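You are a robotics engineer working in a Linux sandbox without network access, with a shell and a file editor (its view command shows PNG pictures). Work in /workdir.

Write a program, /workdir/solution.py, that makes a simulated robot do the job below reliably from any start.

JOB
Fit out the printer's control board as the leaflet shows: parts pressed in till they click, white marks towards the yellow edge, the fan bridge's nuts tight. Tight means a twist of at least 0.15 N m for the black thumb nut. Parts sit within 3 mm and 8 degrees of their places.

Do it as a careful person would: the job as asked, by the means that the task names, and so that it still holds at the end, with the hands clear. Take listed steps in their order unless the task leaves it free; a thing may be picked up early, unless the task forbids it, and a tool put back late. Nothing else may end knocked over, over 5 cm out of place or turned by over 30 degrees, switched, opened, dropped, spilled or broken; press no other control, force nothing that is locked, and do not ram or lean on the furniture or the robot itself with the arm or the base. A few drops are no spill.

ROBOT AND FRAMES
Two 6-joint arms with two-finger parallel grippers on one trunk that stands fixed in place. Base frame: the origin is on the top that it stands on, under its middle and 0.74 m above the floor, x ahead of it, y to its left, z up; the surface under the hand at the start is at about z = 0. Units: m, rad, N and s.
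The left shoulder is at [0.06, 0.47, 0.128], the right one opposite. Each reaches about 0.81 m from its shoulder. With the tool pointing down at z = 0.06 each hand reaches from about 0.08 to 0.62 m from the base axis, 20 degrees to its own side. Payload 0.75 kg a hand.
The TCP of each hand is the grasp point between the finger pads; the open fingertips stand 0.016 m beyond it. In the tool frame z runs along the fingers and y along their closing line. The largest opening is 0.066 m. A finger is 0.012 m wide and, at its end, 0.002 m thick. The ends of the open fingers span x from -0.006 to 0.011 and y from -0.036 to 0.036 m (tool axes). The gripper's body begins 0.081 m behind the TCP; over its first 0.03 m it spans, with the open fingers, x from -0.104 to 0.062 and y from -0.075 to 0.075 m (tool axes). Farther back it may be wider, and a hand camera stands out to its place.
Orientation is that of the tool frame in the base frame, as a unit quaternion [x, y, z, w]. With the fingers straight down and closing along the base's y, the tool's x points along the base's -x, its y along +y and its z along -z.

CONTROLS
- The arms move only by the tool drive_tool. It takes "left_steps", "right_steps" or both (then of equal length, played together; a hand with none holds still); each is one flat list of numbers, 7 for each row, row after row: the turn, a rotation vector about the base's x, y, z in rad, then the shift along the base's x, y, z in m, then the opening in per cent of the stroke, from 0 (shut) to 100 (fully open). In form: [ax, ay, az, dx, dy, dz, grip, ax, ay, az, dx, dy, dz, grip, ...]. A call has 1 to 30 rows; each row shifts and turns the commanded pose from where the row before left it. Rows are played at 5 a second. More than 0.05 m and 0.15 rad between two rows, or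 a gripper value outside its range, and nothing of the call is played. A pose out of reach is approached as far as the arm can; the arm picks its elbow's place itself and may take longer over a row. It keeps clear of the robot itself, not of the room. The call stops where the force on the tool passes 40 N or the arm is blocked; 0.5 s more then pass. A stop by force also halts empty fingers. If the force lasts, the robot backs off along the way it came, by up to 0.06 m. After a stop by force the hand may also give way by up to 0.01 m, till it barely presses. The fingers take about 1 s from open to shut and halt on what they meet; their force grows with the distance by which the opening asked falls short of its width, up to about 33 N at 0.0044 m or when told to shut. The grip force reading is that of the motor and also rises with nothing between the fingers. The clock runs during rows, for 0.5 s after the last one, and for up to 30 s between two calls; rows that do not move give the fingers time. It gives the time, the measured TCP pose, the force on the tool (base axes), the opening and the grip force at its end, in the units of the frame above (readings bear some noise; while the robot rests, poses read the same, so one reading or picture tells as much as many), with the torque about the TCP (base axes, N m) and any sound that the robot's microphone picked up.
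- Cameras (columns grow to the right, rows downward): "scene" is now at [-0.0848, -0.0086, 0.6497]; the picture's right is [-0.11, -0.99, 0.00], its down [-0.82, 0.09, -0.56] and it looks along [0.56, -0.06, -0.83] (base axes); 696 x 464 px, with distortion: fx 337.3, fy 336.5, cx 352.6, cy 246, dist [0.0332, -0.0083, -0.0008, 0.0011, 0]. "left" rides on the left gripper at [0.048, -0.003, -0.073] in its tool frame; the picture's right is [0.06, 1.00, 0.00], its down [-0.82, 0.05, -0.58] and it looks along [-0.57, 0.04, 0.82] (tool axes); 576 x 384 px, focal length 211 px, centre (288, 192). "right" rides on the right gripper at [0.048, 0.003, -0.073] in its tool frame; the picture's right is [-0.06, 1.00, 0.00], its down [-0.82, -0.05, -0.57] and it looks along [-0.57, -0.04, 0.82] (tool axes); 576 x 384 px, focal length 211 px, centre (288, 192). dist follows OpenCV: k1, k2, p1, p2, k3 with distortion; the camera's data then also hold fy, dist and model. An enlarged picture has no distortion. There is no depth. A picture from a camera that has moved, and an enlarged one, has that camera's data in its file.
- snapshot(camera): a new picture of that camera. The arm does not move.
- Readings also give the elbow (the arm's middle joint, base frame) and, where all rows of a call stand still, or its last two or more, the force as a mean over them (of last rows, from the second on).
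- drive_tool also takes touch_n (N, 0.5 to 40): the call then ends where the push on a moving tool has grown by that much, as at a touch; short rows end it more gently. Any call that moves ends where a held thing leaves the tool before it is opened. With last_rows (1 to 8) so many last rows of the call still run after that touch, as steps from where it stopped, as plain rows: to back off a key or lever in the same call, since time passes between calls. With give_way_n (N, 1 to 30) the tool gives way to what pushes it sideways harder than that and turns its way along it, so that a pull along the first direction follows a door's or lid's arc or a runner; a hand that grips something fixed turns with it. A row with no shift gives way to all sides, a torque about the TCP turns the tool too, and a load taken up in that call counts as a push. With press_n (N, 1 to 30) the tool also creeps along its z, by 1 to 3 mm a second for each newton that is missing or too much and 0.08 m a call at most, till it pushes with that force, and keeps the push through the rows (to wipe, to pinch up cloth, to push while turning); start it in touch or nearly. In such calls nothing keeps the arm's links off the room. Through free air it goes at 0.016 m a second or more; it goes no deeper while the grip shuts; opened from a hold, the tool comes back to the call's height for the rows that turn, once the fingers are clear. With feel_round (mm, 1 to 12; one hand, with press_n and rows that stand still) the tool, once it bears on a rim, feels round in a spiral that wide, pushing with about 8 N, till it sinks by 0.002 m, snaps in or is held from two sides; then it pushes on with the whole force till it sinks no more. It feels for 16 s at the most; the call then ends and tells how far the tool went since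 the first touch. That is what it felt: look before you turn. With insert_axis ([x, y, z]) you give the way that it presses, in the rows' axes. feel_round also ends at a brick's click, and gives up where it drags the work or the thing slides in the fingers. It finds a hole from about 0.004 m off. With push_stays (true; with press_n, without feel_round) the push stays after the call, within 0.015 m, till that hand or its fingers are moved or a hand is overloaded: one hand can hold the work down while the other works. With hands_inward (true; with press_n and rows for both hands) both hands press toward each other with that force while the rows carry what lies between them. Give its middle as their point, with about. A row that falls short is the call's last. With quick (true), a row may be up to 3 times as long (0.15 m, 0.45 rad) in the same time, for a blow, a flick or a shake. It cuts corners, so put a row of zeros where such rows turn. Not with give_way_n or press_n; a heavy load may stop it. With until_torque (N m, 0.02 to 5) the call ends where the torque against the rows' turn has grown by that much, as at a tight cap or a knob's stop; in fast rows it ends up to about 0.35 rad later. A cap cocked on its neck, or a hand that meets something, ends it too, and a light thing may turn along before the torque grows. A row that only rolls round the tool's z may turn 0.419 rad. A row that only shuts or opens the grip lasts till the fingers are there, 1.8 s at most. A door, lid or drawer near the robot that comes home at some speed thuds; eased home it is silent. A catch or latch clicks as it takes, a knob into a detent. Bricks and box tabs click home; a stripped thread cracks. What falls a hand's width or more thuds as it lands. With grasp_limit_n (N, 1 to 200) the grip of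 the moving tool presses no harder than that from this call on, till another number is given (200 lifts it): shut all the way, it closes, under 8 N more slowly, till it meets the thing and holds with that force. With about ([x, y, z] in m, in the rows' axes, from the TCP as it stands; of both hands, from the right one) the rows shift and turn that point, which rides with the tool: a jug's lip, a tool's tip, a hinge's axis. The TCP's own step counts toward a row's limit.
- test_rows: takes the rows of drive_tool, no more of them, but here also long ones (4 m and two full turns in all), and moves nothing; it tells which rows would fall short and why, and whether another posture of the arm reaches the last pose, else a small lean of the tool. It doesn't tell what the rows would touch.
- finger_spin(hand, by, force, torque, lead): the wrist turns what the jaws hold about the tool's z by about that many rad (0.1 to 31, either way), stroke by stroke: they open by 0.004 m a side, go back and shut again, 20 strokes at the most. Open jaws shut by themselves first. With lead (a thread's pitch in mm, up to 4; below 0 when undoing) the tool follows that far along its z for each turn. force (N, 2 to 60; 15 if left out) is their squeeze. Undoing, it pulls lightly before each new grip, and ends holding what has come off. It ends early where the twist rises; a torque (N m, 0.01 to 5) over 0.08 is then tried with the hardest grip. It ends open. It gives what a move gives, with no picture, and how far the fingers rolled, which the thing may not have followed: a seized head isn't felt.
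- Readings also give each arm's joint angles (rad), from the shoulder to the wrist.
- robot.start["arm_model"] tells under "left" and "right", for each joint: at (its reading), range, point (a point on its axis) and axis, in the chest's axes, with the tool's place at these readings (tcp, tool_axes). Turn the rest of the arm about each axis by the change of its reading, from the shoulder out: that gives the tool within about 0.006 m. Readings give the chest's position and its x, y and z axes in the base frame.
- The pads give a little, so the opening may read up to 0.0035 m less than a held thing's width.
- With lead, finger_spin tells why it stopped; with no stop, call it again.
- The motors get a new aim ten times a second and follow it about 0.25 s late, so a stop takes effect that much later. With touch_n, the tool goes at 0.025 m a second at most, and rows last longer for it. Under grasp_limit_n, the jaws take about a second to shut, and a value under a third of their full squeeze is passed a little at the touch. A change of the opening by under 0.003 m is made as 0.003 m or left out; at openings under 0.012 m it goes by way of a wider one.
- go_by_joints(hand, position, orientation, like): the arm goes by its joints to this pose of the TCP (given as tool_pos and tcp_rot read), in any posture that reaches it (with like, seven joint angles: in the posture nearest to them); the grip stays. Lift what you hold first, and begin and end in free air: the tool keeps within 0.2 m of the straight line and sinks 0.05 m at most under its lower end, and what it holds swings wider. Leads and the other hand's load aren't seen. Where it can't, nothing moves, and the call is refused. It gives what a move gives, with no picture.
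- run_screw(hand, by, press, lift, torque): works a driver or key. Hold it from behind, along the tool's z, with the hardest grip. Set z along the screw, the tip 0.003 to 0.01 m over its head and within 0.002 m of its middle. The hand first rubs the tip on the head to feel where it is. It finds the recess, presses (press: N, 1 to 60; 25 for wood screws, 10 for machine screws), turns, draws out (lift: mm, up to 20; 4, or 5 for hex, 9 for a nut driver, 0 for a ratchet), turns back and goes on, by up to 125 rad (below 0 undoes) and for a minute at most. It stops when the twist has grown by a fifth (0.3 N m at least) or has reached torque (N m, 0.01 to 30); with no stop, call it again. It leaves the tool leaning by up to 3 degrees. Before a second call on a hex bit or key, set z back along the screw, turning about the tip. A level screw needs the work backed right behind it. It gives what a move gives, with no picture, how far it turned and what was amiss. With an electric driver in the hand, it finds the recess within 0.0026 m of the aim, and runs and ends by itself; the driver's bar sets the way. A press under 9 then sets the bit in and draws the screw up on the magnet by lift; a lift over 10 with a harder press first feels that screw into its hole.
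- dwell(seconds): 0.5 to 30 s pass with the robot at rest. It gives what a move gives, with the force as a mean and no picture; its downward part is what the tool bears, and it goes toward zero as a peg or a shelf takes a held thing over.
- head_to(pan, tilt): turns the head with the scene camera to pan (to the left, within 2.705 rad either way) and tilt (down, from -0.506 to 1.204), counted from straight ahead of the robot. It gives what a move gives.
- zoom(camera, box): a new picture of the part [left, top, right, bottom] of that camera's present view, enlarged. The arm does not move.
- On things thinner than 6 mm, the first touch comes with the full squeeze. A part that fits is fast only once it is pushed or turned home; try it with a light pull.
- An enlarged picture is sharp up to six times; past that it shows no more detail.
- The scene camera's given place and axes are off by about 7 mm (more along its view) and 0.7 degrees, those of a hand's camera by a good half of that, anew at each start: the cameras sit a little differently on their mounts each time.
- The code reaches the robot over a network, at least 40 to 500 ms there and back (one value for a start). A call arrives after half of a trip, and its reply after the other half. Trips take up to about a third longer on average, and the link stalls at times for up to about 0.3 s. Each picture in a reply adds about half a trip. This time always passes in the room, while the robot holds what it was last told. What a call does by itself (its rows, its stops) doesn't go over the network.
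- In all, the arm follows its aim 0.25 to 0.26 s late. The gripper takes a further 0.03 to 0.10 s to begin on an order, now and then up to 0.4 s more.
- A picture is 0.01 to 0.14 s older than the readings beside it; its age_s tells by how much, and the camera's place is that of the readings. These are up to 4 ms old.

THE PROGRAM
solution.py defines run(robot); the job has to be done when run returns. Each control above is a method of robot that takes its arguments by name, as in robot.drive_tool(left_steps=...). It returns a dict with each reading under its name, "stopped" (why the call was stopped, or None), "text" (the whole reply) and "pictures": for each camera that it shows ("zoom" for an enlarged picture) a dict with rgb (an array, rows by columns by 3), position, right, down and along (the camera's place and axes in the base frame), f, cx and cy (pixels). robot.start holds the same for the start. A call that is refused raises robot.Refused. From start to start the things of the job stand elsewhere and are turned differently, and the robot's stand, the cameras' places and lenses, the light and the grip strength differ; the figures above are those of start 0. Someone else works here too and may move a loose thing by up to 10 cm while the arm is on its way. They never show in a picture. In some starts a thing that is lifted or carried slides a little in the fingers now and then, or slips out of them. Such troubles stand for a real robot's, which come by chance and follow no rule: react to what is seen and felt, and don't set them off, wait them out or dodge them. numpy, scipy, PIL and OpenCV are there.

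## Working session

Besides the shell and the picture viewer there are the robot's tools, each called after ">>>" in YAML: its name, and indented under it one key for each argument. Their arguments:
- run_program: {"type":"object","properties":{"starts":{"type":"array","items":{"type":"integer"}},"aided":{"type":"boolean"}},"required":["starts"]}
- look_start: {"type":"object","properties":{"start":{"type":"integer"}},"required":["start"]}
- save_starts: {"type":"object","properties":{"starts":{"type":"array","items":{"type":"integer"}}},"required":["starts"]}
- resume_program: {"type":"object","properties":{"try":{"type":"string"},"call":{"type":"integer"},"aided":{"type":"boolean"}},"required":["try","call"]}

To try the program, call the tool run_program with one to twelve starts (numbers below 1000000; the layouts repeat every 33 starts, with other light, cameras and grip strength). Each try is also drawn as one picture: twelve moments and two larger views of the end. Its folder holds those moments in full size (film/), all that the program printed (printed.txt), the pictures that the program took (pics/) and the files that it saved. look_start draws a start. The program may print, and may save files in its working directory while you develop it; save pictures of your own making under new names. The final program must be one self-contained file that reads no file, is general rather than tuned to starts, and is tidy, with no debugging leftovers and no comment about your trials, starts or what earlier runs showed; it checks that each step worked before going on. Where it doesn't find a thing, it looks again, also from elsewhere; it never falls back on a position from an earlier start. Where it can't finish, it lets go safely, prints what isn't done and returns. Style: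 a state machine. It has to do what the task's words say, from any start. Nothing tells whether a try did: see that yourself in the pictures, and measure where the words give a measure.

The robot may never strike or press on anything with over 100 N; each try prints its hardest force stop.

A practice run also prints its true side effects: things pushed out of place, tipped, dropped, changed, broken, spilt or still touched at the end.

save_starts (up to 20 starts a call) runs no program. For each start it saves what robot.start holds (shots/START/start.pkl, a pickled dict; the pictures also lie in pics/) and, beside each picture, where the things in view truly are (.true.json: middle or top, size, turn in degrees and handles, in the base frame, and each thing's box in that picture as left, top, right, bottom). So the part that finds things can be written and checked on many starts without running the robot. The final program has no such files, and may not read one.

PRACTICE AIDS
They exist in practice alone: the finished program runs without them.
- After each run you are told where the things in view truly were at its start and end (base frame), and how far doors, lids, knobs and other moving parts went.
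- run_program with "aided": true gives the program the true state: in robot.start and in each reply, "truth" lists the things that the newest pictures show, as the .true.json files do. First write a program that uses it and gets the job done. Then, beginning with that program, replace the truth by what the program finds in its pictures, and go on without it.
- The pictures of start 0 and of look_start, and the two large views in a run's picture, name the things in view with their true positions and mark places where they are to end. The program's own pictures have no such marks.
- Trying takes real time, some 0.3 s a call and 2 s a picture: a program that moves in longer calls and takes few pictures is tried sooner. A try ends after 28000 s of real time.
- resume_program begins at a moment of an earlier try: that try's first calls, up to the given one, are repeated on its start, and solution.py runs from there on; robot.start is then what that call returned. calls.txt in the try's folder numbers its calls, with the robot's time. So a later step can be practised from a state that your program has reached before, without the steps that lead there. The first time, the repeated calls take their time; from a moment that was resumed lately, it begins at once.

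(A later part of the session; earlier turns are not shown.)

```bash
cd /workdir && ls && wc -l src/*.py && cat src/90_job.py
```

```text
__pycache__
bak
dev
pics
runs
shots
solution.py
src
start0
v
   115 src/10_geometry.py
   145 src/20_shapes.py
   418 src/30_vision.py
   211 src/35_things.py
    80 src/40_kinematics.py
   242 src/50_rig.py
    81 src/55_calibration.py
   128 src/60_room.py
    76 src/65_spots.py
   336 src/70_survey.py
   194 src/75_finder.py
   373 src/80_planner.py
   591 src/90_job.py
  2990 total
# ---------------------------------------------------------------------------------------------
# The job
# ---------------------------------------------------------------------------------------------

# Tries to land a part, in mm beside its seat along the camera's view, where that camera judges worst.
ASIDES = (0, 0, 0, 1.2, -1.2, 2.2, -2.2)
DRAGGED = np.diag([0.016, 0.016, 0.035, 4, 4, 3])  # how far the work may have moved the board since the last look


class Job:
    """The state machine. Each state is a method that does one step, checks it, and returns the next state."""
    MOST_FAILURES = 20  # for one part
    TWIST = 0.26        # N m to which the nuts are tightened
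    WRIST_RANGE = 2.7   # rad that the wrist rolls each way to turn them

    def __init__(self, robot):
        self.bench = Bench(robot)
        self.rig, self.room, self.finder = self.bench.rig, self.bench.room, Finder(self.bench)
        self.todo = list(PLAN)
        self.planner = None     # for the part in hand
        self.part = None
        self.last_seen = None   # where that part was, if it has been lost
        self.arm = None         # the arm that last held it
        self.grasp = None       # with which the other hand is to take it over
        self.seat = None        # its pose in the board's frame when it is fitted
        self.calibrated = self.board_in_doubt = False
        self.failures = self.passes = self.presses = self.clicks = self.strokes = 0

    def run(self, state):
        while state is not None:
            try:
                state = state()
            except Trouble as trouble:
                print(f"{state.__name__}: {trouble}")
                self.failures += trouble.weight
                self.board_in_doubt |= isinstance(trouble, Bump)
                state = self.recover if self.failures < self.MOST_FAILURES else self.give_up

    # ----- getting ready

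    def clear_view(self):
        """Takes both hands straight out to the sides."""
        for arm in self.rig.arms:
            self.rig.follow(arm, arm.line(forward(arm.name, arm.home), 35), 1)
        return self.calibrate

    def calibrate(self):
        for arm in self.rig.arms:
            self.bench.park(arm)
        self.bench.find_board()
        for arm in self.rig.arms:
            self.bench.calibrate(arm)
        self.calibrated = True
        self.finder.survey()
        return self.locate_bridge

    def locate_bridge(self):
        """The bridge lies among the small parts, so the hands have to know where."""
        if self.finder.find(BRIDGE) is None:
            raise Missing("the fan bridge is not to be found")
        return self.begin_part

    def begin_part(self):
        if not self.todo:
            return self.finish
        self.planner = Planner(self.bench, *self.todo[0])
        self.part = self.last_seen = self.seat = None
        self.failures = self.strokes = 0
        return self.find

    def end_part(self):
        self.bench.parts.remove(self.part)
        self.bench.fitted.append((self.part.kind, self.seat))
        self.todo.pop(0)
        return self.begin_part

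    # ----- getting a part into the right hand, the right way round

    def find(self):
        kind = self.planner.kind
        self.part = self.finder.find(kind, self.last_seen)
        if self.part is None:
            raise Missing(f"no {kind.name} is to be found")
        return self.pick

    def lose(self, why):
        """Forgets the part, but not where it was."""
        part, self.part, self.seat, self.strokes = self.part, None, None, 0
        on_board = over_board(self.bench.board, part.middle) and part.middle[2] > BOARD_HEIGHT - 10
        self.last_seen = np.r_[part.middle[:2], 10 + BOARD_HEIGHT * on_board]
        self.bench.parts.remove(part)
        if part.holder is not None:
            part.holder.load = None
        raise Trouble(f"the {part.kind.name} {why}")

    def take(self, arm, grasp, back):
        """Closes a hand on the part, after a look from `back` mm short of it."""
        rig, bench, part = self.rig, self.bench, self.part
        loose, goal = part.holder is None, part.pose @ grasp.closing
        tight = loose and not grasp.slant and hand_clearance(goal[None], grasp.width[None], SPARE, self.planner.obstacles(part))[0] < 3.5
        arm.grip, away = min(FULL_OPENING, grasp.width + 2 * (RELEASE if tight else SPARE)), -goal[:3, 2]
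        self.room.approach(arm, goal @ shift(-back * Z), *([30 * Z + 15 * away] * loose), 35 * away)
        expected = part.pose
        astray = np.eye(4) if loose else bench.compare_hands(part, arm)
        if not bench.watch(arm, part, 0.04, 2.5, astray=astray) and not bench.hides(part.middle, arm.pose[None, :3, 3])[0]:
            rig.withdraw(arm, 40 * away)
            if loose:
                self.lose("is not where it was")
            raise Trouble(f"the other hand does not see the {part.kind.name}")
        if loose:
            bench.ground(part)
        moved = gap(expected, part.pose, part.kind.shape.middle)
        if norm(moved[3:]) > (10 if loose else 7) or norm(moved[:3]) > (12 if loose else 7) * DEG:
            rig.withdraw(arm, 40 * away)
            raise Trouble(f"the {part.kind.name} is not as it was")
        rig.settle(arm, part.pose @ grasp.closing @ shift(-(back - 2) * Z), 1.2, 3.0, 2)
        rig.move(arm, part.pose @ grasp.closing, 5)
        if gap(part.pose @ grasp.closing, arm.tool, TIP)[3:] @ away > 3 and arm.force @ away > 7:
            rig.withdraw(arm, 40 * away)
            raise Trouble(f"a fingertip meets something on its way to the {part.kind.name}")
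        rig.settle(arm, part.pose @ grasp.closing, 0.9, 0.8, 3)
        floor = hand_clearance(arm.tool[None], np.array([grasp.width]), SPARE, bench.floors())[0] if loose else np.inf
        if floor < 2.5 and carry(part.pose, part.kind.body.hull)[:, 2].max() - carry(arm.tool, TIP)[2] < 7:
            rig.move(arm, shift(-(max(0, floor) + 1) * Z) @ arm.tool)
        error = gap(part.pose @ grasp.closing, arm.tool, TIP)[3:] @ goal[:3, :3]
        rig.set_grip(arm, 0)
        any_hold = loose and part.kind is not BRIDGE and part.middle[2] < BOARD_HEIGHT
        if not max(1.0, 2.0 if any_hold else grasp.width - 4.5) < arm.opening < grasp.width + 2.5:
            rig.set_grip(arm, grasp.width + 2 * SPARE + 3)
            rig.withdraw(arm, 45 * away)
            if loose:
                self.lose("was missed")
            raise Trouble(f"the other hand missed the {part.kind.name}")
        if not loose:
            part.holder.load = None
        part.pinch(arm, shift(-error * (1, 0, 1)) @ inverse(grasp.tool))

    def pick(self):
        part, self.passes, self.seat = self.part, 0, None
        on_stud = part.kind is NUT and self.choose_stud()
        try:
            arm, grasp = self.planner.first_grasp(part)
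        except Trouble:
            self.lose("cannot be taken as it seems to lie")
        self.bench.make_way(arm)
        self.take(arm, grasp, 17)
        if on_stud and not self.comes_off():
            return self.screw
        board, outline = self.bench.board, carry(part.pose, part.kind.body.points) * (1, 1, 0)
        if part.middle[2] < BOARD_HEIGHT and BOARD_BODY.distance(carry(inverse(board), outline + (BOARD_HEIGHT - 5) * Z)).min() < 2:
            self.rig.withdraw(arm, 8 * Z + 16 * unit((part.middle - board[:3, 3]) * (1, 1, 0)), 5)  # out from under the board's rim
        self.rig.withdraw(arm, 40 * Z, 8)
        return self.inspect

    def inspect(self):
        """Sees how the part sits in the hand, and decides how to go on."""
        part = self.part
        self.measure_hold(0.07, 1.5)
        _, hold, self.grasp = self.planner.onward(part.holder, self.planner.hold(part), FETCHING_OUT + 1 + self.failures)
        if hold is None or self.grasp is not None and self.passes >= 4:
            return self.put_down
        if self.grasp is not None:
            return self.hand_over
        self.seat, self.clicks, self.presses, self.strokes = self.planner.best_seat(part), self.rig.clicks, 0, 0
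        return {BRIDGE: self.lay_bridge, NUT: self.start_nut}.get(part.kind, self.insert)

    def measure_hold(self, angle, distance, picture=None):
        part, arm = self.part, self.part.holder
        if arm.opening < 1:
            self.lose("has slipped out")
        if self.bench.watch(arm, part, angle, distance, picture) or self.bench.watch(arm, part, 0.2, 4.0):
            return
        if part.kind is not BRIDGE:
            picture = arm.close_up(around(carry(arm.tool, TIP), part.kind.shape.radius + 15))
            near, _ = patch_near(picture, part.kind.colour, carry(inverse(arm.mount), TIP), 30)
            fit = locate(picture, part.kind, near, self.bench.covers(arm, part))
            if fit.good:
                anew = sighted(part.kind, arm, fit)
                part.pose, part.covariance, part.sure = anew.pose, anew.covariance, 0.0
                return
        raise Trouble(f"the {part.kind.name} is not to be made out in the hand")

    def hand_over(self):
        part, grasp, giver = self.part, self.grasp, self.part.holder
        taker = self.rig.other(giver)
        self.passes += 1
        self.bench.make_way(giver)
        self.room.travel(giver, self.planner.meeting(part, grasp))
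        self.take(taker, grasp, 20)
        self.rig.set_grip(giver, giver.opening + 1.2 + 2 * SPARE)
        self.rig.withdraw(giver, -60 * giver.tool[:3, 2], 8)
        return self.inspect

    def let_go(self, spare, back=22):
        part, arm = self.part, self.part.holder
        self.rig.relax(arm)
        part.place, part.holder, arm.load, self.arm = part.pose, None, None, arm
        part.loosen(1.5 * DEG, 0.7)
        self.rig.set_grip(arm, arm.opening + 1.2 + 2 * spare)
        if back:
            self.rig.withdraw(arm, -back * arm.tool[:3, 2], 5)

    def set_down(self):
        arm = self.part.holder
        self.bench.make_way(arm)
        goal = self.planner.resting_place(self.part)
        self.room.approach(arm, shift(6 * Z) @ goal, 40 * Z)
        self.rig.settle(arm, goal, 3, 1, 2)
        self.let_go(SPARE)
        self.rig.withdraw(arm, 30 * Z)

    def put_down(self):
        """Sets the part down in the open, to take it anew."""
        self.set_down()
        self.lose("had to be set down")

    # ----- pressing a part in

    def see_socket(self, arm, picture, hidden):
        """The seat's pose in the base frame, as this picture shows it; or a wider one, if it shows too little."""
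        bench, pivot = self.bench, self.seat[:3, 3]
        matcher, expected = Matcher(picture, bench.looks, None, hidden), inverse(arm.pose) @ bench.board
        spread = 1.5 * bench.calibration.spread(arm, pivot)
        fit = matcher.track(expected, spread + doubt(0.004, 1), pivot, 4, 0.66)
        if fit.edges < 0.62:
            fit = max(fit, matcher.track(expected, spread + DRAGGED, pivot, 5, 0.62), key=lambda fit: fit.score)
        if fit.edges < 0.52 or fit.edges * fit.seen < 160:
            matcher = Matcher(arm.close_up(around(carry(bench.board, pivot), 70)), bench.looks, None, hidden)
            wide = max((matcher.track(T, spread + DRAGGED, pivot, 4, 0.62) for T in (expected, fit.pose)), key=lambda fit: fit.score)
            fit = wide if wide.edges > min(0.55, fit.edges) else fit
        if fit.edges < 0.35:
            self.board_in_doubt = True
            raise Trouble("the socket is not to be made out")
        if fit.edges > 0.5:
            bench.note_board(arm.pose @ fit.pose, pivot)
        return arm.pose @ fit.pose @ self.seat

    def socket_picture(self, arm):
        return arm.close_up(np.vstack([around(carry(self.bench.board, self.seat[:3, 3]), 32), carry(self.part.pose, self.part.kind.shape.hull)]))

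    def sight(self, aside=0.0):
        """Sees the held part and its socket in one picture. Returns the seat's pose, so many mm off along the view."""
        arm = self.part.holder
        picture = self.socket_picture(arm)
        self.measure_hold(0.03, 0.7, picture)
        socket = self.see_socket(arm, picture, self.bench.covers(arm))
        return shift(aside * unit((socket - arm.pose)[:3, 3] * (1, 1, 0))) @ socket

    def offset(self, socket):
        """The held part's turn from its seat, and where the end of its stem is from the socket's mouth."""
        end = (0, 0, -self.part.kind.stem)
        T = inverse(socket) @ self.part.pose
        return turn_vector(T[:3, :3]), carry(T, end)

    def hover(self, socket, height):
        """The tool's pose that holds the end of the part's stem so high over the socket's mouth."""
        return socket @ shift((self.part.kind.stem + height) * Z) @ inverse(self.part.place)

    def bring(self, rim):
        """Brings the held part over a rim that lies so high over its socket's mouth."""
        arm = self.part.holder
        self.bench.make_way(arm)
        self.room.approach(arm, self.hover(self.bench.board @ self.seat, rim + 7), 45 * Z, 25 * Z)

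    def land(self, rim, points, aside):
        """Lowers the held part gently on that rim, steering by some points of it. Returns the seat's pose."""
        rig, part, arm = self.rig, self.part, self.part.holder
        socket = self.sight(aside)
        rig.settle(arm, self.hover(socket, rim + 2.5), 0.55, 1.5, 7, carry(part.place, points))
        heights = list(self.offset(socket)[1][2] + np.array([4, 2, 0]))
        while heights[-1] > rim - 3 and np.diff(heights[-3:]).min() < -0.6 and len(heights) < 10:
            rig.move(arm, self.hover(socket, heights[-1] - 2), 3)
            heights.append(self.offset(socket)[1][2])
        rig.push(arm, carry(part.pose, np.mean(points, 0)), [-4 * socket[:3, 2]] * 3)
        return socket

    def lift_off(self, rim, socket):
        """Lifts the held part clear of that rim, if it comes free; if it holds on to the board, it is let down again."""
        rig, arm = self.rig, self.part.holder
        rig.relax(arm)
        start, low = arm.tool, self.offset(socket)[1][2]
        for pull in (5, 6, 7, 8, 9):
            rig.withdraw(arm, pull * Z, 3)
            rise = self.offset(socket)[1][2] - low
            if rise > 4 and (low < rim - 2 or self.part.kind is NUT) and self.has_risen(socket, max(2.5, 0.4 * rise)):
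                break
            if rise > max(4, rim + 3.5 - low):
                return True
        rig.move(arm, start, 3)
        rig.settle(arm, start, 3, 1.5, 1)
        return False

    def has_risen(self, socket, height):
        """Whether the board is seen to have risen by so much, or is no longer to be made out."""
        arm = self.part.holder
        try:
            return (self.see_socket(arm, self.socket_picture(arm), self.bench.covers(arm)) - socket)[2, 3] > height
        except Trouble:
            return True

    def insert(self):
        part, arm = self.part, self.part.holder
        self.bring(0)
        for aside in ASIDES:
            self.land(0, [(0, 0, -part.kind.stem)], aside)
            socket = self.sight(aside)
            if self.push_in(socket):
                return self.release
            _, at = self.offset(socket)
            if -2.6 < at[2] < 2.5:  # it stands on the socket's rim, which tells how far from the camera it is
                ray = unit(part.middle - arm.pose[:3, 3])
                part.pose = shift(ray * np.clip((at[2] + 0.4) / -(ray @ socket[:3, 2]), -2, 3)) @ part.pose
            if not self.lift_off(0, socket):
                return self.release
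        raise Trouble(f"the {part.kind.name} does not go in")

    def push_in(self, socket):
        """Pushes harder and harder, as long as the part goes straight in. Says whether it is in."""
        rig, part, arm = self.rig, self.part, self.part.holder
        (turned, first), bias = self.offset(socket), np.zeros(3)
        astray = norm(first[:2]) + 10 * abs(turned[2])
        if rig.clicks > self.clicks or astray > 1.6 + 0.4 * (first[2] < -1.8) or first[2] < 0.7 - part.kind.stem:
            return rig.clicks > self.clicks
        for force in (9, 14, 18, 22, 25):
            sway = np.r_[-socket[:3, :3] @ (turned + bias), 0, 0, 0]
            stopped = rig.push(arm, carry(part.pose, (0, 0, 0)), [-force * socket[:3, 2]] * 3, [sway] * 3)["stopped"]
            turned, at = self.offset(socket)
            bias += 0.7 * (turned - np.clip(turned, -1 * DEG, 1 * DEG))
            if rig.clicks > self.clicks:
                return True
            stuck = at[2] > -3.2 and at[2] > max(-1.8, first[2] - 0.6) or at[2] > -2.5 and force > 14
            if stopped or norm((at - first)[:2]) > 2.5 or at[2] < -3 - part.kind.stem or stuck and (force > 9 or astray > 0.9):
                return False
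        return True

    def release(self):
        self.let_go(RELEASE)
        return self.check

    def see_placed(self, angle=0.04):
        """Looks at the part that has been let go. Returns its seat's pose in the base frame."""
        bench, part, arm = self.bench, self.part, self.arm
        picture = self.socket_picture(arm)
        seen = bench.watch(arm, part, angle, 1.5, picture)
        if seen < 0.55 and not max(seen, bench.watch(arm, part, 0.15, 4.0, picture)):
            self.rig.withdraw(arm, 40 * Z)
            self.board_in_doubt = True
            if self.is_fixed():
                raise Trouble(f"the {part.kind.name} is not to be made out at its place")
            self.lose("is not at its place")
        return self.see_socket(arm, picture, bench.covers(arm) + in_view(arm, [(part.kind.body, part.pose)]))

    def misfit(self):
        """The turn and shift of the part that has been let go from its seat."""
        placed = inverse(self.see_placed()) @ self.part.pose
        return min((gap(np.eye(4), placed @ S) for S in self.part.kind.symmetry), key=lambda error: norm(error[:3]))

    def is_fixed(self):
        """Whether the part has clicked, or the nut is well on its thread."""
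        return self.seat is not None and (self.strokes > 2 if self.part.kind is NUT else self.rig.clicks > self.clicks)

    def check(self):
        """Looks whether the part sits home; it is pressed on till it has clicked and stands straight."""
        error, clicked = self.misfit(), self.rig.clicks > self.clicks
        if norm(error[3:5]) > 2.7 or norm(error[:3]) > 14 * DEG or self.presses == 2 and not clicked:
            self.rig.withdraw(self.arm, 40 * Z)
            raise Trouble(f"the {self.part.kind.name} does not sit home")
        if clicked and (norm(error[:3]) < 4.5 * DEG or self.presses):
            self.rig.withdraw(self.arm, 30 * Z)
            return self.end_part
        return self.press

    def press(self):
        """Presses the part home with the shut fingertips."""
        rig, part, arm = self.rig, self.part, self.arm
        top, down, clicks = carry(part.pose, part.kind.top), -self.bench.board[:3, 2], rig.clicks
        self.presses += 1
        rig.set_grip(arm, 0)
        over = shift(top - carry(arm.tool, TIP)) @ arm.tool
        rig.move(arm, shift(4 * Z) @ over, 6)
        rig.settle(arm, shift(3 * Z) @ over, 0.8, 1.5, 3)
        rig.move(arm, shift(-1 * Z) @ over, 2)
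        for force in (10, 17, 23, 28)[:2 if clicks > self.clicks else None]:
            sway = gap(arm.tool, over, TIP) * (1, 1, 1, 1, 1, 0)
            if (norm(sway[3:]) > 4 or rig.push(arm, carry(arm.tool, TIP), [force * down] * 4, [sway] * 4)["stopped"]
                    or rig.clicks > clicks):
                break
        rig.relax(arm)
        rig.withdraw(arm, 20 * Z, 6)
        rig.set_grip(arm, 30)
        part.loosen(2 * DEG, 2)
        return self.check

    # ----- the bridge and its nuts

    def lay_bridge(self):
        rig, part, arm = self.rig, self.part, self.part.holder
        self.bring(STUD)
        for aside in ASIDES:
            socket = self.land(STUD, [(0, y, 0) for _, y, _ in POSTS], aside)
            for _ in range(5):
                height = self.offset(socket)[1][2]
                rig.push(arm, part.middle, [-4 * socket[:3, 2]] * 3, [np.r_[gap(part.pose, socket)[:3], 0, 0, 0]] * 3)
                if self.offset(socket)[1][2] > height - 0.6:
                    break
            socket = self.sight()
            if self.offset(socket)[1][2] < 2.5:
                self.let_go(RELEASE + 1)
                rig.withdraw(arm, 25 * Z)
                return self.check_bridge
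            self.lift_off(STUD, socket)
        raise Trouble("the fan bridge does not go over its studs")

    def check_bridge(self):
        error = self.misfit()
        if norm(error[3:5]) > 3.5 or error[5] > 4.5 or norm(error[:3]) > 2.5 * DEG:
            raise Trouble("the fan bridge sits askew")
        return self.end_part

    def choose_stud(self):
        """The nut goes on the nearest free stud. Says whether it may be on it already."""
        board = self.bench.board
        self.todo.sort(key=lambda step: norm(carry(board, step[1]) - self.part.middle))
        self.seat = self.planner.seat = shift(self.todo[0][1])
        self.planner.targets = {}
        return norm(carry(inverse(board @ self.seat), self.part.middle) - 10 * Z) < 13

    def start_nut(self):
        """Sets the nut on its stud and gives it a first turn; a short one, if it is not held on the wrist's axis."""
        part, arm = self.part, self.part.holder
        self.bring(STUD_END)
        for aside in ASIDES:
            self.land(STUD_END, [(0, 0, 0)], aside)
            self.strokes = 1
            socket = self.sight(aside)
            if norm(self.offset(socket)[1][:2]) < 1.3:
                wobble = norm(part.place[:2, 3]) + lean(part.place) / DEG
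                stroke = 2 * np.arcsin(3 / wobble) if wobble > 3 else np.inf
                self.rig.roll(arm, min(stroke, self.WRIST_RANGE - arm.motors[5]), 0.2, until_torque=0.15)
                socket = self.sight(aside)
                if norm(self.offset(socket)[1][:2]) < 1.8:
                    return self.screw
            if not self.lift_off(STUD_END, socket):
                return self.screw
            self.strokes = 0
        raise Trouble("the nut does not find its stud")

    def comes_off(self):
        """Tries whether the held nut can be lifted off its stud; if not, it is on the thread."""
        self.strokes = max(3, self.strokes)
        if self.lift_off(STUD_END, self.sight()):
            self.strokes = 0
        return self.strokes == 0

    def regrip(self, roll):
        """Takes the nut anew, square to its stud, with the wrist rolled to this angle. Returns the nut's height."""
        rig, part = self.rig, self.part
        if part.holder is not None:
            self.let_go(8, 0)
        arm = self.arm

        def grip_pose(seat, height, roll):
            joints = backward(arm.name, arm.eased(seat @ pose(DOWN, (0, 0, height + 4 + TIP[2]))))
            return forward(arm.name, np.r_[joints[:5], roll])

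        seat = self.bench.board @ self.seat
        above = grip_pose(seat, np.clip(self.offset(seat)[1][2], 0, STUD_END) + 12, arm.joints[5])
        if norm(gap(arm.tool, above)[3:]) > 35:
            self.bench.make_way(arm)
            self.room.travel(arm, backward(arm.name, arm.eased(shift(30 * Z) @ above)))
        rig.move(arm, above)
        rig.relax(arm)
        rig.roll(arm, roll - arm.motors[5])
        seat = self.see_placed(0.15)
        turned, at = self.offset(seat)
        if norm(at[:2]) > (9 if at[2] < 5.5 else 3.5) or lean(pose(DOWN) @ inverse(seat) @ part.pose) > 20 * DEG:
            self.strokes = part.sure = 0
            raise Trouble("the nut is off its stud")
        if norm(at[:2]) > 3 + self.failures:
            self.board_in_doubt = True
            raise Trouble("the nut and its stud are not seen in one place")
        part.place = seat @ pose(spin(2, turned[2]), at[2] * Z)
        rig.settle(arm, grip_pose(seat, np.clip(at[2] - 1, 0, STUD_END), arm.joints[5]), 0.6, 1.3, 4, [TIP[2] * Z])
        rig.set_grip(arm, 0)
        part.pinch(arm, inverse(arm.tool) @ part.pose)
        if abs(arm.opening - 22.5) > 2.5:
            raise Trouble("the fingers missed the nut")
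        return at[2]

    def screw(self):
        """Turns the nut on by one stroke of the wrist."""
        self.part.sure = np.inf
        height = self.regrip(-self.WRIST_RANGE)
        rig, arm = self.rig, self.arm
        self.strokes += 1
        if height > max(5, STUD_END + 3 - 0.6 * self.strokes) and self.comes_off():
            raise Trouble("the nut does not take the thread")
        if self.strokes > 16:
            raise Trouble("the nut does not get tight")
        rig.push(arm, self.part.middle, [-(3 if self.strokes < 4 else 0.1) * Z] * 2)
        return self.screw if rig.roll(arm, 2 * self.WRIST_RANGE, 0.3, until_torque=0.13) else self.tighten

    def tighten(self):
        """Turns on by small steps, till the nut holds against the twist."""
        arm, twists = self.arm, [0.0, 0.0]
        while arm.motors[5] < self.WRIST_RANGE + 0.1 and len(twists) < 14:
            self.rig.roll(arm, 0.05)
            twists.append(-arm.torque @ arm.tool[:3, 2])
            if min(twists[-2:]) > self.TWIST or np.sum(np.array(twists) > 0.75 * self.TWIST) > 6:
                self.let_go(8)
                return self.check_nut
        return self.screw

    def check_nut(self):
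        """A nut that is tight before it is down has jammed, and is undone by a stroke."""
        if self.offset(self.see_placed(0.15))[1][2] < (4.6 if self.strokes > 5 else 3.5):
            self.rig.withdraw(self.arm, 30 * Z)
            return self.end_part
        self.regrip(self.WRIST_RANGE)
        self.rig.roll(self.arm, -2 * self.WRIST_RANGE, 0.3)
        self.strokes = 1
        raise Trouble("the nut had jammed")

    # ----- when things go wrong

    def recover(self):
        if not self.calibrated:
            return self.calibrate
        if self.planner is None:
            return self.locate_bridge
        self.planner.whim, self.planner.targets = 0.1 * self.failures, {}
        for arm in self.rig.arms:
            self.rig.relax(arm)
        part = self.part
        if part is not None and part.holder is not None and (self.strokes or self.is_fixed()):
            self.let_go(8 if part.kind is NUT else RELEASE)
        self.draw_back()
        if self.board_in_doubt:
            self.board_in_doubt = False
            self.bench.follow_board()
        if part is None:
            return self.find
        part.loosen(3 * DEG, 2)
        if part.holder is not None:
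            return self.put_down if self.failures % 4 == 0 and part.holder.opening > 1 else self.inspect
        if self.strokes or self.is_fixed():
            part.place = self.bench.board @ self.seat @ shift(max(0, STUD_END - self.strokes) * Z * (part.kind is NUT))
            return self.screw if part.kind is NUT else self.check_again
        return self.pick

    def draw_back(self):
        """Takes the hands away from the board and from each other."""
        for arm in self.rig.arms:
            tips, other = carry(arm.tool, TIP), self.rig.other(arm)
            if arm.load is None and other.load is not None and norm(tips - other.load.middle) < 70:
                self.rig.set_grip(arm, max(arm.grip, arm.opening + 2 * SPARE))
                self.rig.withdraw(arm, -50 * arm.tool[:3, 2])
            elif over_board(self.bench.board, tips) and tips[2] < BOARD_HEIGHT + 70:
                self.rig.withdraw(arm, 25 * Z)

    def check_again(self):
        """Looks from elsewhere at a part that has clicked, but did not seem to sit home."""
        views = [self.arm.pose]
        for _ in range(3):
            self.arm = self.finder.look_at(self.part.middle, (125, 200), earlier=views) or self.arm
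            views.append(self.arm.pose)
            with contextlib.suppress(Trouble):
                error = self.misfit()
                if norm(error[3:]) < 3.5 and norm(error[:3]) < 8 * DEG:
                    return self.end_part
        print(f"Not sure: the {self.part.kind.name} has clicked, but was not seen to sit right")
        return self.end_part

    def give_up(self):
        """Lets go of everything, and says what is left."""
        print("Not done:", ", ".join(kind.name for kind, _ in self.todo))
        with contextlib.suppress(Trouble):
            if self.part is not None and self.part.holder is not None:
                self.set_down()
        return self.finish

    def finish(self):
        for arm in self.rig.arms:
            with contextlib.suppress(Trouble):
                self.bench.park(arm)
        return None


def run(robot):
    job = Job(robot)
    job.run(job.clear_view)
```

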